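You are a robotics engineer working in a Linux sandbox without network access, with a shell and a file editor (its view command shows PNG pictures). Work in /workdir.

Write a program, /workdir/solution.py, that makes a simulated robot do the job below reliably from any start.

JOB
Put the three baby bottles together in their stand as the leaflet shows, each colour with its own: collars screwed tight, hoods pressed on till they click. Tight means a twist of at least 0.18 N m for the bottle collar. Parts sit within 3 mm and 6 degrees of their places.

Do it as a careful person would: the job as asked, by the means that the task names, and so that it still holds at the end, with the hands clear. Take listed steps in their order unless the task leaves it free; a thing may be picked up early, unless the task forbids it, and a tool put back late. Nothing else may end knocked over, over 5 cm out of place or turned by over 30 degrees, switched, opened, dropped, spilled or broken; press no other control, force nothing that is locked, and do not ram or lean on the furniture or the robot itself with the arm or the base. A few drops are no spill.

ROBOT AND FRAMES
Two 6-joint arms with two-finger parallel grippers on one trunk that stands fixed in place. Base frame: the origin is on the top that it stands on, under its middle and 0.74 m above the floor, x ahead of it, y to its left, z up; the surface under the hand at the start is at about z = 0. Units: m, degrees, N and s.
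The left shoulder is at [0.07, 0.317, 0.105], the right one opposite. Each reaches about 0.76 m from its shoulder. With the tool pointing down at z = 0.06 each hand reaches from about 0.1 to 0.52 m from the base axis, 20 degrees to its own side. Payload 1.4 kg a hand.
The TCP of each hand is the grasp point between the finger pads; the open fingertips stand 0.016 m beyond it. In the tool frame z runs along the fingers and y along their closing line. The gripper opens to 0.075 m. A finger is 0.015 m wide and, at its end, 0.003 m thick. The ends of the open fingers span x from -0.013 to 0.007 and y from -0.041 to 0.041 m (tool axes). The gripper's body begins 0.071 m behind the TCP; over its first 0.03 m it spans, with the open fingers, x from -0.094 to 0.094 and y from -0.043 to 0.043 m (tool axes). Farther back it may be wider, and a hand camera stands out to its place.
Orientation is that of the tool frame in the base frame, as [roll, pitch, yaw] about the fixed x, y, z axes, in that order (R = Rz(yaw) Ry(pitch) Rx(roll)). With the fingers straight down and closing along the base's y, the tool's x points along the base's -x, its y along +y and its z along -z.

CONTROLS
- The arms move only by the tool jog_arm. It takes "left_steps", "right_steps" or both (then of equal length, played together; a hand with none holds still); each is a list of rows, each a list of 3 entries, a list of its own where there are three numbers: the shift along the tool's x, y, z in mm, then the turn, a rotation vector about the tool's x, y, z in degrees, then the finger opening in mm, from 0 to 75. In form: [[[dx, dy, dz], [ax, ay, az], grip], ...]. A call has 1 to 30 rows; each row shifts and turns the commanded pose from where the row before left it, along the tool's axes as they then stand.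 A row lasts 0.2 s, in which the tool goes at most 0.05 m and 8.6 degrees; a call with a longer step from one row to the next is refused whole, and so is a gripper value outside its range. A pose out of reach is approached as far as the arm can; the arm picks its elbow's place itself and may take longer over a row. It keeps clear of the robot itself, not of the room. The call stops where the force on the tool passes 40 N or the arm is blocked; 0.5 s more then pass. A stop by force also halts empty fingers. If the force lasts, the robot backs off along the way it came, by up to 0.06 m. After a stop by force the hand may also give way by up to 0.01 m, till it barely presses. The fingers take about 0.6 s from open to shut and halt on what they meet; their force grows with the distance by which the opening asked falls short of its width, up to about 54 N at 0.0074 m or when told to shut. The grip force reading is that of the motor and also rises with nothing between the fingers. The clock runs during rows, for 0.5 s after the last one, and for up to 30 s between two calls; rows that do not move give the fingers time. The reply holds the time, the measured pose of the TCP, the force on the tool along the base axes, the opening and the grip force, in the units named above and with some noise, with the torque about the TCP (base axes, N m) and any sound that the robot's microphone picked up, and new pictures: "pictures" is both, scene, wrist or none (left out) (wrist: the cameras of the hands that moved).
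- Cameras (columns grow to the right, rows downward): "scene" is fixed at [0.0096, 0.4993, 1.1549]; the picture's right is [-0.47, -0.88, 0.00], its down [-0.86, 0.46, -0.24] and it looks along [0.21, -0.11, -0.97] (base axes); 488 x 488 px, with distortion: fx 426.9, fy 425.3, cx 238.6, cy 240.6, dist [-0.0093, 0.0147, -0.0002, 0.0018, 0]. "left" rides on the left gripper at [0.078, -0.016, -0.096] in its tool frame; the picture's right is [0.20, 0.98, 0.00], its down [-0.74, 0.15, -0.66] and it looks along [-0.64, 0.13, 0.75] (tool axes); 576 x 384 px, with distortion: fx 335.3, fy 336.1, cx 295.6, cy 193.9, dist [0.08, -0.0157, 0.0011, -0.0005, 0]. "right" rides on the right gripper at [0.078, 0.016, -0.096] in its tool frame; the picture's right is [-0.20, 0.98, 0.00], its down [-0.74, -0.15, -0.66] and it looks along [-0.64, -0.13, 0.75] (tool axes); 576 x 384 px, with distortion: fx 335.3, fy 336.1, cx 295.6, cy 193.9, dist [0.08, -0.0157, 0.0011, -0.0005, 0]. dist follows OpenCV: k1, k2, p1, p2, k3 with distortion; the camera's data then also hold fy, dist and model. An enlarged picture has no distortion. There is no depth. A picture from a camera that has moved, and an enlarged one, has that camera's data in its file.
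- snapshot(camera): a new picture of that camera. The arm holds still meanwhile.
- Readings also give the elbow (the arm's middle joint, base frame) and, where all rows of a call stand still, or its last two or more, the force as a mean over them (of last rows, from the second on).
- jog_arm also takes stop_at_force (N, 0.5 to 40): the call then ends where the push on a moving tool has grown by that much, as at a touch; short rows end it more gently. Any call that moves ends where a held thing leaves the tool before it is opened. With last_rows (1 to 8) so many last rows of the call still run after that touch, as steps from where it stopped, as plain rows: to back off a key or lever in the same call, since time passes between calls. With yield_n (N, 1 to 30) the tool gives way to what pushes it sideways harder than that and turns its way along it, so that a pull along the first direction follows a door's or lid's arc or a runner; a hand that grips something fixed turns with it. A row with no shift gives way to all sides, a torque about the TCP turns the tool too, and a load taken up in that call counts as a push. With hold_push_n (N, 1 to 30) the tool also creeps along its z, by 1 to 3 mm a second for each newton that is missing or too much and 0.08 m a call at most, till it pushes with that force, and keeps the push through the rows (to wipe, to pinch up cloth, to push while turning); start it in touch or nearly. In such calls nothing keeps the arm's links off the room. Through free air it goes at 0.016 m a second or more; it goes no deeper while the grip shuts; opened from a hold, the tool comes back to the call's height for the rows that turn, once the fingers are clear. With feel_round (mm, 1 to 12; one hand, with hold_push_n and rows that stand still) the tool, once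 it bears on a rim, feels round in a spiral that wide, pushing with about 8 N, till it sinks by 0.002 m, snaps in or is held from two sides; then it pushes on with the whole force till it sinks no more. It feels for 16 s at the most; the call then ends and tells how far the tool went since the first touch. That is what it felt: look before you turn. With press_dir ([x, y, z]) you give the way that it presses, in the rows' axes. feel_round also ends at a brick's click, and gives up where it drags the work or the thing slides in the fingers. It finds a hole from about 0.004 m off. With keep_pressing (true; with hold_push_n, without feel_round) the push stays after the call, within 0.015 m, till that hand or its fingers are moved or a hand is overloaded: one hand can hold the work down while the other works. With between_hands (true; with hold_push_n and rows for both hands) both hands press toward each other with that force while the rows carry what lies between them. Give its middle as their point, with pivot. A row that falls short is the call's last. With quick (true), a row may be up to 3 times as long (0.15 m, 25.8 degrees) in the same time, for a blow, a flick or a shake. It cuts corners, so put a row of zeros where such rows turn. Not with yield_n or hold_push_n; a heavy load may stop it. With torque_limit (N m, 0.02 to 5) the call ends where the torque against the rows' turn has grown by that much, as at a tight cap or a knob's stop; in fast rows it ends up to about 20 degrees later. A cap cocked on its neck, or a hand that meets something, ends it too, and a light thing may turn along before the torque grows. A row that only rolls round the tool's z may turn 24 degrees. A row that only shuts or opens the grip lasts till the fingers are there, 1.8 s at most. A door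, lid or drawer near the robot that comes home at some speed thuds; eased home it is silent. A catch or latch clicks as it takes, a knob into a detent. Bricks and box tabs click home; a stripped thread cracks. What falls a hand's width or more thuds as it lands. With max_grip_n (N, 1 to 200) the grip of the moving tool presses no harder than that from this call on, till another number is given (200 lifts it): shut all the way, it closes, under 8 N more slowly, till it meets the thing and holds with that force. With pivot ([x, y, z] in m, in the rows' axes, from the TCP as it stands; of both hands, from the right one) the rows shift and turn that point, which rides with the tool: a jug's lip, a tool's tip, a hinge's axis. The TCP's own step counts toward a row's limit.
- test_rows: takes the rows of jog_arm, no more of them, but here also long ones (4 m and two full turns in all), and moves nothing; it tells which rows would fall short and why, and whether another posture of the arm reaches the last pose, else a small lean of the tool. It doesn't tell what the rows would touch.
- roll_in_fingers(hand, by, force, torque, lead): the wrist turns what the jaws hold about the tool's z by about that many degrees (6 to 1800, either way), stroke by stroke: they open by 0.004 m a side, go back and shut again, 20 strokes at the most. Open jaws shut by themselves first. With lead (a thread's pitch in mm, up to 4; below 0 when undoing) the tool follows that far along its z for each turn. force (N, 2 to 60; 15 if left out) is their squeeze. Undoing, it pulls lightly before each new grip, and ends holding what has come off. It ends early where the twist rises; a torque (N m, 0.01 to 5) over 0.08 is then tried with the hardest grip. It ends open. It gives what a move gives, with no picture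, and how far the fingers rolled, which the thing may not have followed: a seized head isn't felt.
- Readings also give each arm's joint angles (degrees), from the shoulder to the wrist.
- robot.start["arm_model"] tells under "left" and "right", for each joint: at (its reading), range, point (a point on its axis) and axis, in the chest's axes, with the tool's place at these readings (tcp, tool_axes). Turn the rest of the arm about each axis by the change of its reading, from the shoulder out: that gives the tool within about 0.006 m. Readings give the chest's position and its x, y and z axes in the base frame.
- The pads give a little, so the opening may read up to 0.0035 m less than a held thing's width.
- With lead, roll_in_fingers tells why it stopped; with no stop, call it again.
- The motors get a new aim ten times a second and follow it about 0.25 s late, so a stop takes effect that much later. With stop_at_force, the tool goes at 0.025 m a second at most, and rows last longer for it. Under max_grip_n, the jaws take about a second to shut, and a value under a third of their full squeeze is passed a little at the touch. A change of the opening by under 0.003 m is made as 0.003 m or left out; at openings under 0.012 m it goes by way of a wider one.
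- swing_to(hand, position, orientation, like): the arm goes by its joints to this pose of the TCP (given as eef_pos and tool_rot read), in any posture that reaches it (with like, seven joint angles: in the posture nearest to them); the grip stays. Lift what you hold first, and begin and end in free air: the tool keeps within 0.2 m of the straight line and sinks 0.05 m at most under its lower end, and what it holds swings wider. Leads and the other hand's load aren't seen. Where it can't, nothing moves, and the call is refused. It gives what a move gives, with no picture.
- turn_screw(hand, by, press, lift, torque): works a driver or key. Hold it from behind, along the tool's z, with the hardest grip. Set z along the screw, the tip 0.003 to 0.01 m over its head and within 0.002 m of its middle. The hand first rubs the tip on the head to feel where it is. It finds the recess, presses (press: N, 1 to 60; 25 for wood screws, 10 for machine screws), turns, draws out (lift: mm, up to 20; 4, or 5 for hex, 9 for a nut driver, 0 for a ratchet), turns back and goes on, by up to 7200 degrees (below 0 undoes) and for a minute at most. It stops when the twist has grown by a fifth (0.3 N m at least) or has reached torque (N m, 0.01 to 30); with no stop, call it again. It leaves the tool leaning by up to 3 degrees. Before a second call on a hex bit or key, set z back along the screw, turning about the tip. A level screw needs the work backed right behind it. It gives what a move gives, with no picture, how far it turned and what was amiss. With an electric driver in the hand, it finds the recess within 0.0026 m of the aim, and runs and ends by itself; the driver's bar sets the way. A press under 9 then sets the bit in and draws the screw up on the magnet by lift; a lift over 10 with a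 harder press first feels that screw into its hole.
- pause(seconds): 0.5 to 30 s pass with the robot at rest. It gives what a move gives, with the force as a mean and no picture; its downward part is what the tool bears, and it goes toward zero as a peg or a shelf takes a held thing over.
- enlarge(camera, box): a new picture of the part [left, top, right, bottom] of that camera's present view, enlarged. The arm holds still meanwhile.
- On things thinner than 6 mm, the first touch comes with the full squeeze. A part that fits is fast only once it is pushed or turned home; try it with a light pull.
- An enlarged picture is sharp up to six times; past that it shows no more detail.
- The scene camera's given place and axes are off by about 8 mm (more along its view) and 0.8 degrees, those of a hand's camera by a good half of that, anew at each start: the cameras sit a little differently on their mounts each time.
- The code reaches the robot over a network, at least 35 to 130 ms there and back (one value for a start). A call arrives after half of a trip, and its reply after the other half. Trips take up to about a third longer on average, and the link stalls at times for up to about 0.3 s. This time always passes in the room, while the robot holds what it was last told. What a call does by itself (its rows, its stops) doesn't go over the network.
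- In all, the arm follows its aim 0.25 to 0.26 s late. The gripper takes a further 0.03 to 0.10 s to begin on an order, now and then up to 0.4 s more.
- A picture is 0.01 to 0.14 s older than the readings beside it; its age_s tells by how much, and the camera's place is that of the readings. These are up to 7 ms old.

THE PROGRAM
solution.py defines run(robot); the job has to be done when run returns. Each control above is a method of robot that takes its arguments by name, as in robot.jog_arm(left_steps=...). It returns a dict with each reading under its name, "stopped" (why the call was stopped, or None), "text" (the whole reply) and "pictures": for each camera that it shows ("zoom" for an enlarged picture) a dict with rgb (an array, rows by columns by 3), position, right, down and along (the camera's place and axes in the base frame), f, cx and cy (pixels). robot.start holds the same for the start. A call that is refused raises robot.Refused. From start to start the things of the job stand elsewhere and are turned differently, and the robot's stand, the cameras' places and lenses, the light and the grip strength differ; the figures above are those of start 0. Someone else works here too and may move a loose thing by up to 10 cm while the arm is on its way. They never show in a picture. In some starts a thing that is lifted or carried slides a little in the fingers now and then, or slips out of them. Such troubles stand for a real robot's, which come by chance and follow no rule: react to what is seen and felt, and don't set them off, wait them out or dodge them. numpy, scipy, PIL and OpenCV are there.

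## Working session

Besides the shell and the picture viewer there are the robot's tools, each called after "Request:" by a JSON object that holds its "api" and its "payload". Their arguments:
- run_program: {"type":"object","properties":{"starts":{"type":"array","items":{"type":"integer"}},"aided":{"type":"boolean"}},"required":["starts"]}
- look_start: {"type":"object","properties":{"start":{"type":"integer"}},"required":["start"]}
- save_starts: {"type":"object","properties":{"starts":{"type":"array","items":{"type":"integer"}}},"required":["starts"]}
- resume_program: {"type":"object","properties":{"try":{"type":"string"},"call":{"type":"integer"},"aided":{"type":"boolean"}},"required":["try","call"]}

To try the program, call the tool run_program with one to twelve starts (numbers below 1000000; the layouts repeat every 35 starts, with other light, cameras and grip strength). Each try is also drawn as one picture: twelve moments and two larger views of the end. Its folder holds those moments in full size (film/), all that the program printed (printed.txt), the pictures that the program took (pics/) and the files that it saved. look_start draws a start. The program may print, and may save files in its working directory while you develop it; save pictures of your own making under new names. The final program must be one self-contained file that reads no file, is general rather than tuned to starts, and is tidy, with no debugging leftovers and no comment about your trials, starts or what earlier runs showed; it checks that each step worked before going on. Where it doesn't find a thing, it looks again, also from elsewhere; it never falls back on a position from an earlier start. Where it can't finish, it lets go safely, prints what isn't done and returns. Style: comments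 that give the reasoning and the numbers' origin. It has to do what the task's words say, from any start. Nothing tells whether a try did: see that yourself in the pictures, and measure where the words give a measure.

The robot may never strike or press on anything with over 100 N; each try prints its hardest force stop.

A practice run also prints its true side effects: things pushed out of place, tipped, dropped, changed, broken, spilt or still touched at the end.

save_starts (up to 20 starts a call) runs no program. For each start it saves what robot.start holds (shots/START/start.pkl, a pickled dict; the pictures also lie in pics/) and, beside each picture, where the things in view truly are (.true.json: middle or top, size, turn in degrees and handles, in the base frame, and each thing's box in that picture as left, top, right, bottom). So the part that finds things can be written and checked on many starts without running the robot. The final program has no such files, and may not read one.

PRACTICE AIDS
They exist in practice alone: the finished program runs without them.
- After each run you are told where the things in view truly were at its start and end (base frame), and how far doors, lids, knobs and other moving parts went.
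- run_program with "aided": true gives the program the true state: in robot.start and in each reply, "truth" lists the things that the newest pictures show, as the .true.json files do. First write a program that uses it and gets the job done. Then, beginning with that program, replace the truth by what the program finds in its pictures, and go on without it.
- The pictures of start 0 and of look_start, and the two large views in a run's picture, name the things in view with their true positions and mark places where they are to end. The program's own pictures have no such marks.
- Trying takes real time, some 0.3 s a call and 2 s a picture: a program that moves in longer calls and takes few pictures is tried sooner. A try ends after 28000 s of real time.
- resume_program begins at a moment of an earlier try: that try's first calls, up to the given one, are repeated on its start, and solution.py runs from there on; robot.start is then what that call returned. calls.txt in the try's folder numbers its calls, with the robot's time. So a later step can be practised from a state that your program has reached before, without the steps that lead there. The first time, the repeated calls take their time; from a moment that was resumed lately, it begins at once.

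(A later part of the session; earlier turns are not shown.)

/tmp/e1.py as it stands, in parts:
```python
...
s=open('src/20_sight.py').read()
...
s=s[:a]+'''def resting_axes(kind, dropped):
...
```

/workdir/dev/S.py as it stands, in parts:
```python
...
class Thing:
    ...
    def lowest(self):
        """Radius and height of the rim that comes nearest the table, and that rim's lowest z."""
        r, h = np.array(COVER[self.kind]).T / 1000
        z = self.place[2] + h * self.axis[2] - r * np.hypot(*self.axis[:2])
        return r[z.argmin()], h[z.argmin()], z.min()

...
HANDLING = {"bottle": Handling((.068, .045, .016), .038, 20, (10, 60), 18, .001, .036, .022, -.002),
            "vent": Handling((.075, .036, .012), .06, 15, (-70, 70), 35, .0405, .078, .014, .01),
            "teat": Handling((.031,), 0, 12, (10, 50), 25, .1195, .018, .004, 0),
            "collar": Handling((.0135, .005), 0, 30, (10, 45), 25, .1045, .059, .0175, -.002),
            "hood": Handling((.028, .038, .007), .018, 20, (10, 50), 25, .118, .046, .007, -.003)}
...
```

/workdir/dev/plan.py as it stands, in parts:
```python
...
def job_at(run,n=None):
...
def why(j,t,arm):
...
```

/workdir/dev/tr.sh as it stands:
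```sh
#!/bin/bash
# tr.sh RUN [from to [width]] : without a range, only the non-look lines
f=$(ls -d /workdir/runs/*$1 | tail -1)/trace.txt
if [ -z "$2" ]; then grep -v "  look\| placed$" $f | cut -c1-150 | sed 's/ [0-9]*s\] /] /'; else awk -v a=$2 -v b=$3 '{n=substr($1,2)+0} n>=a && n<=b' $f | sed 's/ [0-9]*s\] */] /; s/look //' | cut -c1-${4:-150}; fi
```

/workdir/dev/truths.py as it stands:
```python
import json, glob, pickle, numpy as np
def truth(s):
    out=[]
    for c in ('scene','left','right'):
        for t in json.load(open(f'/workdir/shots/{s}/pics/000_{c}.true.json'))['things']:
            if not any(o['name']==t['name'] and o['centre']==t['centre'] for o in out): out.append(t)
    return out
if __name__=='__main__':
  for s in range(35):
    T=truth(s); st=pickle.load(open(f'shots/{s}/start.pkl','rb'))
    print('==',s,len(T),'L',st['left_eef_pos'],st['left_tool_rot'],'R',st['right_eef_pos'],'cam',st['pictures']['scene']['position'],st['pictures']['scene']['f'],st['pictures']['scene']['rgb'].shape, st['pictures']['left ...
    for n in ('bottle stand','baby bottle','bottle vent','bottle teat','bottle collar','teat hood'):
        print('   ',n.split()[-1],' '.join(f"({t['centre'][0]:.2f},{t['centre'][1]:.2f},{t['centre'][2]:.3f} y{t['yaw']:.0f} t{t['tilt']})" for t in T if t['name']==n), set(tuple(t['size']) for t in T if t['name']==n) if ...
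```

View /workdir/v/b.png

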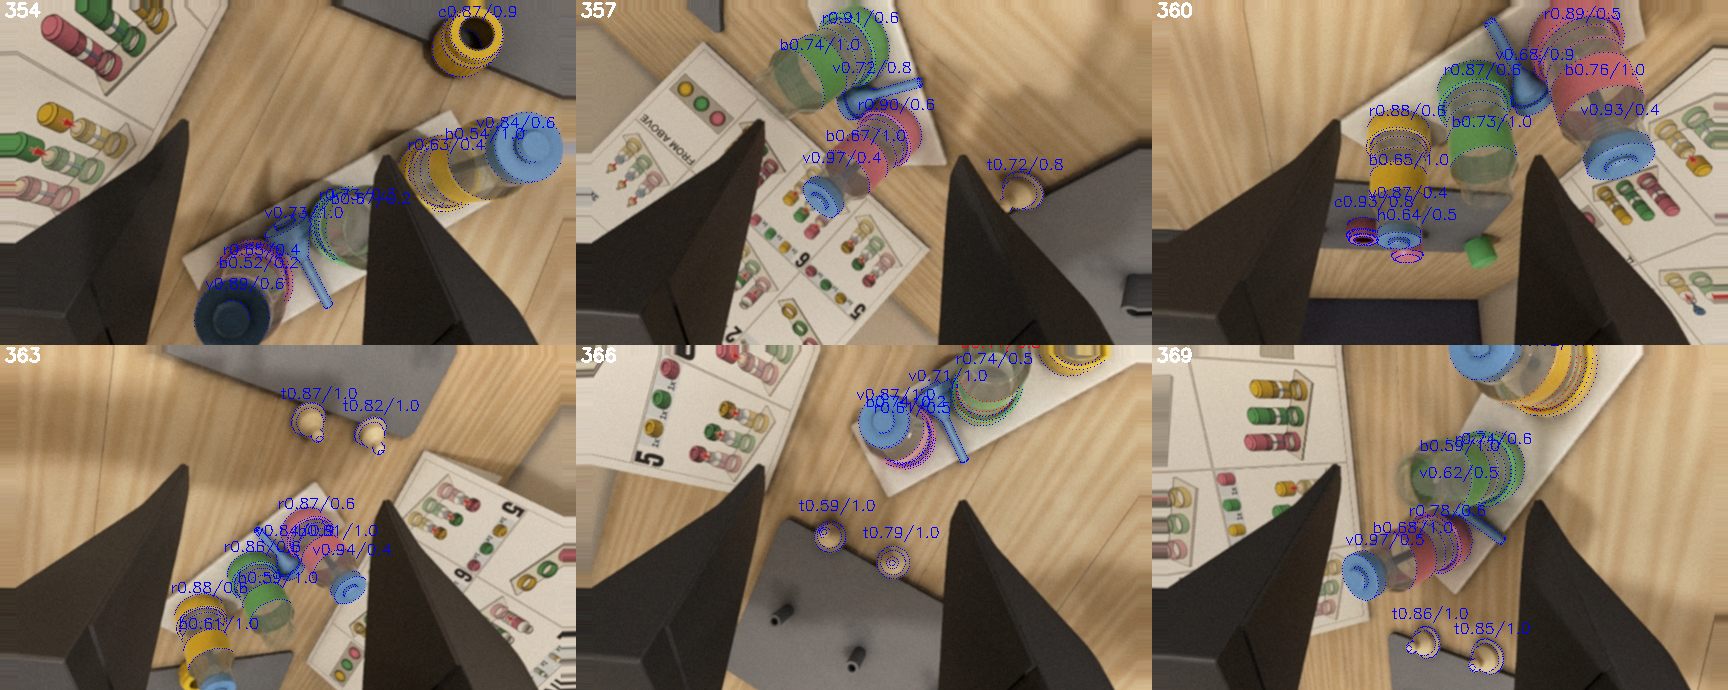

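View /workdir/v/a.png

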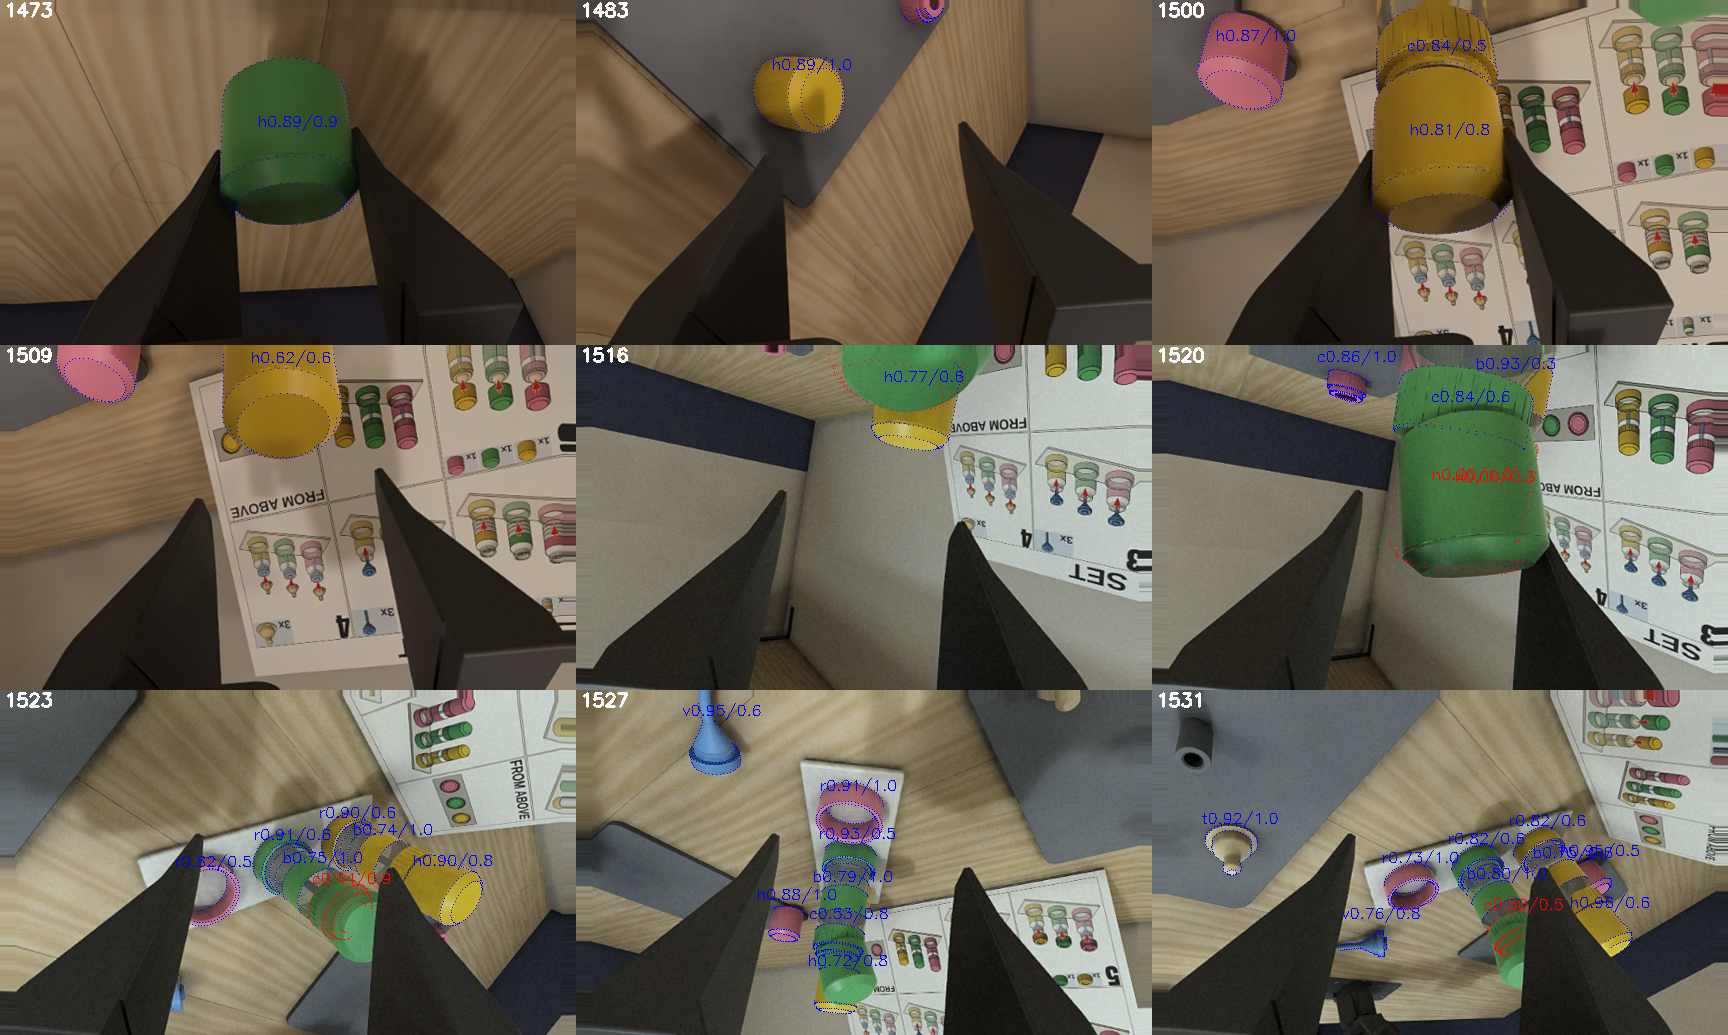

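```bash
cd /workdir; cat > /tmp/h.py <<'EOF'
import sys; sys.path.insert(0,'/workdir/dev')
from plan import *
j=job_at('041_start8',369)
t=[t for t in j.world.things if str(t)=='blue vent' and not t.seated][0]; print(t.place,t.axis,t.lowest(),[s[0].place for s in j.stacks.values()])
S.HANDLING['vent']=HANDLING['vent']._replace(heights=(.075,.022,.012,.006))
for arm in j.arms: why(j,t,arm)
EOF
python3 /tmp/h.py; dev/tr.sh 041_start15 552 600 220;  python3 dev/lk.py 041_start15 559 573 598 612 707 732 -n 3
```

```text
[0.37  0.268 0.011] [ 0.795 -0.572  0.202] (np.float64(0.004), np.float64(0.001), np.float64(0.007605180024748198)) [array([0.336, 0.13 , 0.008]), array([0.436, 0.274, 0.008]), array([0.386, 0.202, 0.008])]
left 0.075 score lean leeway gaps dig level q [ -0.7  75.   10.5 -11.   -8.8   9.7   0.  -13.9  36.9  78.3  67.9  -1.2  21.9]
left 0.075 score lean leeway gaps dig level q [ -0.7  70.    8.9 -10.  -10.9   4.8   0.2 -17.8  39.2  76.2  69.9 -11.6  14.6]
left 0.075 score lean leeway gaps dig level q [ -0.6  75.    3.1  -9.4  -9.4   5.   -0.2 -10.5  41.1  71.9  74.3   7.2  28. ]
left 0.022 score lean leeway gaps dig level q [ -0.5 120.   34.3  -6.9  -0.1  -3.3   0.    1.9  -3.3 140.7   7.4  24.   30. ]
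left 0.022 score lean leeway gaps dig level q [ -0.4 125.   36.   -6.2  -6.4  -5.5  -0.2   8.5   0.7 139.    8.3  37.5  31. ]
left 0.022 score lean leeway gaps dig level q [ -0.  125.   29.8   0.   -0.1  -3.2   0.    3.8  -4.9 145.3   0.4  27.6  29.6]
left 0.012 score lean leeway gaps dig level q [ -0.4 115.   37.1  -6.1  -0.1  -5.2   0.    1.4  -2.6 138.   13.9  21.1  31.3]
left 0.012 score lean leeway gaps dig level q [ -0.1 125.   28.2  -0.9  -0.1  -5.2   0.    5.3  -6.2 146.9   0.7  28.6  30.9]
left 0.012 score lean leeway gaps dig level q [ -0.  120.   32.6   0.9  -0.1  -5.3   0.    3.3  -4.7 142.4   7.6  24.8  31.2]
left 0.006 score lean leeway gaps dig level q [ -0.1 125.   27.3  -2.2  -0.1  -6.4   0.    6.3  -7.  147.8   1.   29.1  31.7]
left 0.006 score lean leeway gaps dig level q [ -0.1 115.   36.   -1.5  -0.1  -6.5   0.    2.2  -3.4 139.   14.   21.5  32. ]
left 0.006 score lean leeway gaps dig level q [ -0.1 120.   31.6   4.1  -0.1  -6.5   0.    4.2  -5.5 143.4   7.8  25.3  32. ]
[552] trouble: the right arm was out of reach
[553] back_out [ 0.14 -0.2   0.06]
[557] back_out [ 0.15 -0.21  0.11]
[559] r  inspect<find gr90/5 yr77/6 yh92/4 gc75/8 yc94/5 gb85/3 yb77/10
[559] nudge green collar [ 0.13 -0.21  0.03] axis [-0.83  0.55 -0.02] left from [ 0.13 -0.2   0.06] to [ 0.17 -0.17  0.06] z [-0.2  -0.79 -0.59] 0.4s
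[559] nudge green collar [ 0.13 -0.21  0.03] axis [-0.83  0.55 -0.02] left from [ 0.13 -0.2   0.06] to [ 0.17 -0.17  0.06] z [-0.2  -0.79 -0.59] 0.9s
[570] l  find gh93/10 ph88/5 yh82/10 +green collar[ 0.13 -0.21  0.03]
[573] r  inspect<find gr78/3 yr81/6 yh67/8 yc96/4 gc81/10 bt88/7 yb81/10 gb85/7
[573] nudge green collar [ 0.12 -0.21  0.03] axis [-0.83  0.56 -0.01] right from [ 0.13 -0.21  0.06] to [ 0.17 -0.18  0.06] z [-0.22  0.   -0.98] 0.4s
[573] nudge green collar [ 0.12 -0.21  0.03] axis [-0.83  0.56 -0.01] right from [ 0.13 -0.21  0.06] to [ 0.17 -0.18  0.06] z [-0.22  0.   -0.98] 0.8s
[582] r  find gh99/3 ph81/10 +green collar[ 0.12 -0.21  0.03]
[584] r  inspect<find gh86/6 ph78/10 yh80/10 gc85/10
[584] grip green collar [ 0.12 -0.21  0.03] axis [-0.83  0.55 -0.02] left lean -55 h 14 q [-81.  27. 106.   3.  -9. -53.] 0.8s
[587] l  check<pick ph91/9 yh82/6 gc87/7
[590] l  check<pick ph91/8 yh74/6 gc78/10
[591] trouble: the left arm was out of reach
[592] back_out [ 0.12 -0.21  0.04]
[594] back_out [ 0.12 -0.18  0.09]
[598] r  inspect<find ph88/4 yh86/4 gc71/10
[598] nudge green collar [ 0.12 -0.21  0.03] axis [-0.83  0.56  0.01] left from [ 0.13 -0.21  0.06] to [ 0.17 -0.18  0.06] z [-0.62 -0.49 -0.61] 0.4s
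[598] nudge green collar [ 0.12 -0.21  0.03] axis [-0.83  0.56  0.01] left from [ 0.13 -0.21  0.06] to [ 0.17 -0.18  0.06] z [-0.62 -0.49 -0.61] 0.8s
```

View /workdir/v/a.png

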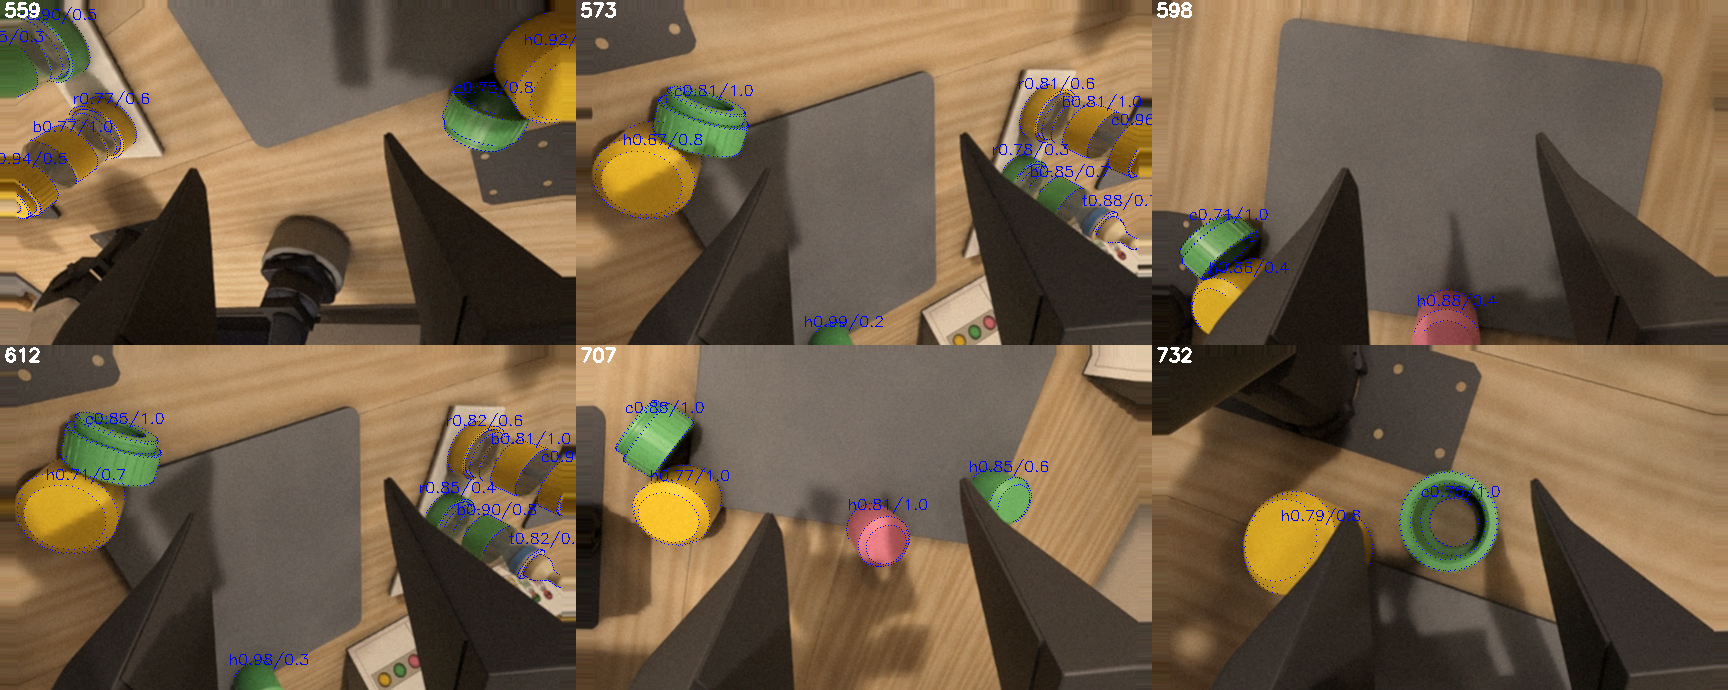

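```bash
cd /workdir; ls; ls old | tail -20; wc -l src/*.py; head -c 600 solution.py
```

```text
dev
old
pics
runs
shots
solution.py
src
start0
v
S3.py
solution_run035.py
solution_run038.py
src3
src_ctx11_start
src_run038
src_run040
    84 src/00_head.py
    67 src/10_kin.py
    87 src/15_parts.py
    59 src/17_hand.py
    27 src/18_faults.py
   415 src/20_sight.py
   277 src/30_world.py
   118 src/40_plan.py
   179 src/45_arm.py
   106 src/47_hold.py
   161 src/50_job.py
   631 src/60_job.py
  2211 total
import os
os.environ['OMP_NUM_THREADS']=os.environ['OPENBLAS_NUM_THREADS']='1'
SOURCE=r'''"""Assembles three baby bottles in their stand: bottle, vent, teat, collar (screwed tight), hood (clicked).

The arms' readings are degrees off and their joints are soft, while the fits leave 1 to 2 mm. So
everything is steered by the hand cameras: the parts' known outlines are fitted to the pictures'
edges, and one Kalman filter learns from each fit both where the part is and how the arm is off.
One arm works at a time, the other is folded away. Each step is checked by sight, by the grip's
width, by torq
```

```bash
cd /workdir; cp old/solution_run038.py solution.py; cat src/00_head.py src/10_kin.py src/15_parts.py src/17_hand.py src/18_faults.py
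```

```text
"""Assembles three baby bottles in their stand: bottle, vent, teat, collar (screwed tight), hood (clicked).

The arms' readings are degrees off and their joints are soft, while the fits leave 1 to 2 mm. So
everything is steered by the hand cameras: the parts' known outlines are fitted to the pictures'
edges, and one Kalman filter learns from each fit both where the part is and how the arm is off.
One arm works at a time, the other is folded away. Each step is checked by sight, by the grip's
width, by torque or by sound; after trouble the program looks again and takes the step anew.

Lengths are in m and angles in rad unless a comment or `rad(...)` says otherwise.
"""

from collections import Counter, namedtuple
from contextlib import suppress
from copy import copy

import cv2
import numpy as np
from scipy.linalg import block_diag
from scipy.ndimage import map_coordinates
from scipy.optimize import least_squares
from scipy.spatial import ConvexHull
from scipy.spatial.transform import Rotation

rad, deg, norm = np.radians, np.degrees, np.linalg.norm
UP = np.array([0., 0., 1.])
SIDES = ("left", "right")
CHANCE = np.random.default_rng(0)


class Trouble(Exception):
    """A step did not come out as it should; the caller looks again and tries anew."""


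# ------------------------------------------------------------------------------ geometry

def unit(v):
    return v / np.maximum(norm(v, axis=-1, keepdims=True), 1e-12)


def about(axis, angle):
    """Rotation matrices round coordinate axis 0, 1 or 2."""
    angle = np.asarray(angle, float)
    i, j = (axis + 1) % 3, (axis + 2) % 3
    R = np.zeros(angle.shape + (3, 3))
    R[..., axis, axis] = 1
    R[..., i, i] = R[..., j, j] = np.cos(angle)
    R[..., j, i] = np.sin(angle)
    R[..., i, j] = -R[..., j, i]
    return R


def turn(vector):
    return Rotation.from_rotvec(vector).as_matrix()


def turn_of(R):
    return Rotation.from_matrix(R).as_rotvec()


def apply(R, v):
    return (R @ np.asarray(v)[..., None])[..., 0]


def angle_between(a, b):
    return np.arccos(np.clip(np.sum(a * b, -1), -1, 1))


def swing(a, b):
    """The least rotation that takes direction a to direction b."""
    return turn(unit(np.cross(a, b) + [0, 1e-9, 0]) * angle_between(a, b)[..., None])


def frame(axis):
    """The frame whose z is the axis and whose y is level."""
    return about(2, np.arctan2(axis[..., 1], axis[..., 0])) @ about(1, angle_between(axis, UP))


def ramp(x, low, high):
    return np.clip((x - low) / (high - low), 0, 1)


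def camera_pose(picture):
    axes = np.array([picture["right"], picture["down"], picture["along"]]).T
    return np.array(picture["position"]), turn(turn_of(axes))


# ------------------------------------------------------------------------------ kinematics
# Lengths and ranges are those of robot.start["arm_model"], with the angles counted so that
# both arms are alike: R = Rz(q0) Ry(q1 + q2 + q3) Rx(q4) Rz(q5).

BASE = {"left": np.array([.06, .3, 0]), "right": np.array([.06, -.3, 0])}
SHOULDER_OUT, SHOULDER_UP = .02, .105
UPPER_ARM, FOREARM, FOREARM_BEND, WRIST = .264, .25226, rad(13.76), .074
TCP = np.array([.044, 0, .1663])                    # from the wrist point, in tool axes
LOWEST = {"left": rad([-173, -88, 2, -88, -88, -118]), "right": rad([-148, -88, 2, -88, -88, -118])}
HIGHEST = {"left": rad([148, 118, 175, 88, 88, 118]), "right": rad([173, 118, 175, 88, 88, 118])}


def chain(foot, q):
    """A point on each joint's axis, the six axes and the tool's axes, for any stack of postures."""
    q = np.asarray(q)
    heading = about(2, q[..., 0])
    pitch = q[..., 1] + q[..., 2] + q[..., 3]
    points = [foot + 0 * q[..., :3], foot + heading @ [SHOULDER_OUT, 0, SHOULDER_UP]]
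    for length, lean in ((UPPER_ARM, q[..., 1]), (FOREARM, q[..., 1] + q[..., 2] - FOREARM_BEND),
                         (WRIST, pitch)):
        points.append(points[-1] + length * (heading @ about(1, lean))[..., 2])
    wrist = heading @ about(1, pitch)
    R = wrist @ about(0, q[..., 4]) @ about(2, q[..., 5])
    axes = [heading[..., 2]] + 3 * [heading[..., 1]] + [wrist[..., 0], R[..., 2]]
    return np.stack(points + points[-1:], -2), np.stack(axes, -2), R


def forward(foot, q):
    points, _, R = chain(foot, q)
    return points[..., 5, :] + R @ TCP, R


def inverse(foot, p, R):
    """The elbow-up posture for a tool pose; NaN where the wrist is out of reach."""
    w = p - R @ TCP - foot
    heading = np.arctan2(w[..., 1], w[..., 0])
    M = about(2, -heading) @ R
    pitch = np.arctan2(M[..., 0, 2], M[..., 2, 2]) % (2 * np.pi)
    r = np.hypot(w[..., 0], w[..., 1]) - SHOULDER_OUT - WRIST * np.sin(pitch)
    z = w[..., 2] - SHOULDER_UP - WRIST * np.cos(pitch)
    c = (r * r + z * z - UPPER_ARM ** 2 - FOREARM ** 2) / (2 * UPPER_ARM * FOREARM)
    bend = np.where(abs(c) < 1, np.arccos(np.clip(c, -1, 1)), np.nan)
    lean = np.arctan2(r, z) - np.arctan2(FOREARM * np.sin(bend), UPPER_ARM + FOREARM * c)
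    elbow = bend + FOREARM_BEND
    return np.stack([heading, lean, elbow, pitch - lean - elbow,
                     -np.arcsin(np.clip(M[..., 1, 2], -1, 1)),
                     np.arctan2(M[..., 1, 0], M[..., 1, 1])], -1)


def jacobian(foot, q, point):
    """How far a point that rides on the tool shifts (last axis) per turn of each joint."""
    points, axes, _ = chain(foot, q)
    return np.cross(axes, point[..., None, :] - points)


def weight_torque(q):
    """Torque of the arm's weight on each joint. The masses (kg) are rough ones for an arm of
    this size: they only give the sag its shape, its amount is fitted."""
    points, axes, R = chain(0, q)
    middles = (points[..., 1:5, :] + points[..., 2:, :]) / 2
    middles = np.concatenate([middles, (points[..., 5, :] + R @ [.005, 0, .07])[..., None, :]], -2)
    weights = -9.81 * np.array([1.47, .98, .47, .4, .7])
    carried = np.triu(np.ones((6, 6)))[:, 1:] * weights
    lever = carried @ middles - carried.sum(1)[:, None] * points
    return np.sum(axes * np.cross(lever, UP), -1)


# ------------------------------------------------------------------------------ the parts
# Every part is a solid of revolution. OUTLINE: (radius, height) in mm up its opaque skin,
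# measured on enlarged pictures. BULK: cylinders (radius, from, to) in mm that enclose it.
# A part's place is the middle of its foot, its axis points to its top.

OUTLINE = {
    "bottle": [(26, 54.7), (26, 82.6)],              # the rest of it is clear plastic
    "vent": [(0, 0), (3, 0), (4, 1), (4, 47.3), (15, 66.8), (15, 71), (18.4, 71), (18.4, 79.3),
             (8.6, 79.3), (8.6, 83), (0, 83)],
    "teat": [(0, 0), (18.5, 0), (18.5, 2.5), (13.8, 2.5), (13.8, 10.2), (12.9, 13), (6.4, 20.6),
             (5.2, 24), (6.2, 31.5), (5.6, 33.8), (3, 36.6), (0, 37)],
    "collar": [(20, 0), (25.4, 0), (26.1, 1.2), (26.1, 18.8), (25.5, 19.4), (22.3, 19.4), (22.5, 25.7),
               (21.6, 26.7), (14.5, 26.7), (14.5, 24.7), (20, 24.7), (20, 0)],
    "hood": [(0, 45), (23, 45), (23, 0), (25.8, 0), (25.8, 40.7), (19.8, 46.6), (0, 46.6)],
    "ring": [(26.5, 0), (31, 0), (31, 23), (27.7, 23), (26.5, 21.4), (26.5, 0)]}
# A bottle's clear wall pales what lies behind it, so it counts as hiding that.
COVER = {**OUTLINE, "bottle": [(0, 0), (25.5, 0), (26, 85), (18.5, 98), (18.5, 110), (0, 110)]}
PRINTED = {"bottle": [(25.75, 15.4), (25.75, 27.8), (25.75, 40.2)]}       # the measuring lines
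BULK = {"bottle": [(26, 0, 92), (19, 92, 110)], "vent": [(4.5, 0, 50), (11, 50, 61), (18.5, 61, 83)],
        "teat": [(18.5, 0, 2.5), (14, 0, 17), (6.5, 17, 37)], "collar": [(26.1, 0, 27)],
        "hood": [(26, 0, 47)], "ring": [(31, -8, 23)]}
MIDDLE = {"bottle": .0687, "vent": .062, "teat": .01, "collar": .013, "hood": .023, "ring": .012}    # of what shows
LYING = {"vent": 78, "teat": 113}                   # tilt of those that rest on their flange and their tip
COLOURS = ("green", "pink", "yellow")
KINDS = {"pink": ("ring", "bottle", "collar", "hood"), "green": ("ring", "bottle", "collar", "hood"),
         "yellow": ("ring", "bottle", "collar", "hood"), "blue": ("vent",), "beige": ("teat",)}
PEG_TOP, PEG_RADIUS, PEG_PITCH = .044, .0085, .105  # the three drying pegs on one of the boards
BOARD = .008                                        # thickness of the boards and the stand's plate


class Thing:
    """A part in some frame: the base's, a camera's, or the tool's if an arm is its holder."""

    def __init__(self, kind, colour, place, axis, dent=0 * UP):
        self.kind, self.colour, self.place, self.axis = kind, colour, place, axis
        self.dent = dent                            # a grip flattens rubber along this, by its length squared
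        self.holder, self.seated = None, False
        self.credit = 0                             # grows with each sighting, drops with each miss
        self.best = 0                               # its best score in any picture
        self.sense = 0                              # evidence that it is this way round
        self.rested = False                         # whether the filter knows that it touches the table

    def __str__(self):
        return f"{self.colour} {self.kind}"

    def at(self, height):
        return self.place + height * self.axis

    def middle(self):
        return self.at(MIDDLE[self.kind])

    def axes(self):
        return (np.eye(3) - np.outer(self.dent, self.dent)) @ frame(self.axis)

    def state(self):
        return np.r_[self.place, self.axis]

    def nudge(self, change):
        self.place, self.axis = self.place + change[:3], unit(self.axis + change[3:])

    def carried(self, p, R):
        """The same part, seen from outside a frame that stands at p, R."""
        return Thing(self.kind, self.colour, p + R @ self.place, R @ self.axis, R @ self.dent)

    def within(self, p, R):
        return self.carried(-R.T @ p, R.T)

    def reversed(self):
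        return Thing(self.kind, self.colour, self.at(2 * MIDDLE[self.kind]), -self.axis)

    def lowest(self):
        """Radius and height of the rim that comes nearest the table, and that rim's lowest z."""
        r, h = np.array(COVER[self.kind]).T / 1000
        z = self.place[2] + h * self.axis[2] - r * np.hypot(*self.axis[:2])
        return r[z.argmin()], h[z.argmin()], z.min()

    def highest(self):
        return -Thing(self.kind, self.colour, -self.place, -self.axis).lowest()[2]

    def spread(self, shift, tilt):
        """Covariance of the state for these likely shifts (m) and tilts (rad) about the middle."""
        lever = np.vstack([-MIDDLE[self.kind] * np.eye(3), np.eye(3)])
        covariance = lever @ (tilt ** 2 * (np.eye(3) - np.outer(self.axis, self.axis)) + 1e-8 * np.eye(3)) @ lever.T
        covariance[:3, :3] += np.diag(np.square(shift) * np.ones(3))
        return covariance


# ------------------------------------------------------------------------------ the hand's shape

# Sections through a finger in mm, from its outline in the hand's pictures: z, least and most x,
# and how far its inner and outer face lie beyond half the opening.
FINGER = np.array([(16, -5.1, 6, 0, 2.7), (9.4, -11.7, 6, 0, 3.9), (-10.9, -30.2, 6.1, .9, 7.5),
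                   (-48.6, -66.2, 6, 3.6, 23.3), (-57, -90, 7, 3, 27)])


def finger_pieces():
    """A finger as two convex wedges."""
    corners = np.array([[(x1, y0, z), (x1, y1, z), (x0, y0, z), (x0, min(y0 + 3, y1), z)]
                        for z, x0, x1, y0, y1 in FINGER]) / 1000
    return [ConvexHull(piece.reshape(-1, 3)) for piece in (corners[:3], corners[2:])]


def finger_balls():
    balls = []
    for z in (14.5, 10.5, 5, -2, -10, -20, -33, -48, -59):
        x0, x1, y0, y1 = (np.interp(-z, -FINGER[:, 0], FINGER[:, i]) for i in (1, 2, 3, 4))
        r = (y1 - y0) / 2
        count = int((x1 - x0 - 2 * r) / max(5, 1.5 * r)) + 2
        balls += [(x, y0 + r, z, r) for x in np.linspace(x0 + r, x1 - r, count)]
    return np.array(balls) / 1000


FINGER_PIECES, FINGER_BALLS = finger_pieces(), finger_balls()
OPEN = .075


def behind_fingers(eye, points, opening):
    """Which of the points the fingers hide from the eye; all in tool axes."""
    hidden = np.zeros(len(points), bool)
    for flip in ([1, 1, 1], [1, -1, 1]):
        for piece in FINGER_PIECES:
            normals, offsets = piece.equations[:, :3], piece.equations[:, 3] - .0008
            outside = normals @ (eye * flip - [0, opening / 2, 0]) + offsets
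            rate = ((points - eye) * flip) @ normals.T
            cross = -outside / np.where(rate == 0, 1e-12, rate)
            enter, leave = np.where(rate < 0, cross, 0).max(1), np.where(rate >= 0, cross, 1).min(1)
            hidden |= enter < np.minimum(leave, 1)
    return hidden


def part_balls(part):
    return np.array([(*part.at(h / 1000), 1.1 * r / 1000) for r, low, high in BULK[part.kind]
                     for h in np.linspace(low + r / 2, high - r / 2, int((high - low) / max(r, 12)) + 1)])


def hand_balls(side, opening, load=None):
    """Fingers, body, camera stalk and whatever is held (a Thing in tool axes): rows x, y, z, r."""
    y = .016 if side == "right" else -.016
    finger = FINGER_BALLS + [0, opening / 2, 0, 0]
    balls = [finger, finger * [1, -1, 1, 1],
             [(x, s * .028, -.075, .018) for x in (-.078, -.044, -.01) for s in (-1, 0, 1)],
             [(-.044, 0, z, .045) for z in (-.11, -.14, -.17)],
             [(.082, y, -.1, .019), (.055, y / 2, -.11, .016), (.025, 0, -.115, .018)]]
    return np.concatenate(balls + ([part_balls(load)] if load else []))


# ------------------------------------------------------------------------------ the arms' faults
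# What separates an arm's readings from the truth, and the size to expect of each: the joints'
# zero offsets, their sag per N m, half their play, a rest that wanders as the posture changes,
# the shift and turn of the camera's mount, and a shift of the whole arm.

OFFSET, SAG, PLAY, WANDER, MOUNT_SHIFT, MOUNT_TURN, FOOT = (
    slice(a, b) for a, b in ((0, 6), (6, 12), (12, 18), (18, 24), (24, 27), (27, 30), (30, 33)))
FAULT_SPREAD = np.r_[rad([.5, .5, .5, 2.3, 2, 2.2]), rad([1e-3, .05, .07, .3, 1, 1e-3]), rad([.05] + [.03] * 5),
                     rad([.07, .07, .07, .12, .12, .12]), [.005] * 3, rad([.5] * 3), [.003] * 3]
USUAL_PLAY = rad([.11] + [.02] * 5)


def joint_error(motors, slack, faults):
    return (faults[..., OFFSET] + faults[..., SAG] * weight_torque(motors)
            + faults[..., PLAY] * slack + faults[..., WANDER])


def fault_covariance():
    """The readings put the TCP within a few mm although the wrist is degrees off: so, with the
    tool upright in the middle of the arm's range, the shift makes up for the joints' errors."""
    middle = np.array([.34, 0, .13])
    q = inverse(0, middle, about(1, np.pi))
    mixing = np.diag(FAULT_SPREAD)
    mixing[FOOT] -= jacobian(0, q, middle).T @ (mixing[OFFSET] + weight_torque(q)[:, None] * mixing[SAG])
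    return mixing @ mixing.T
```

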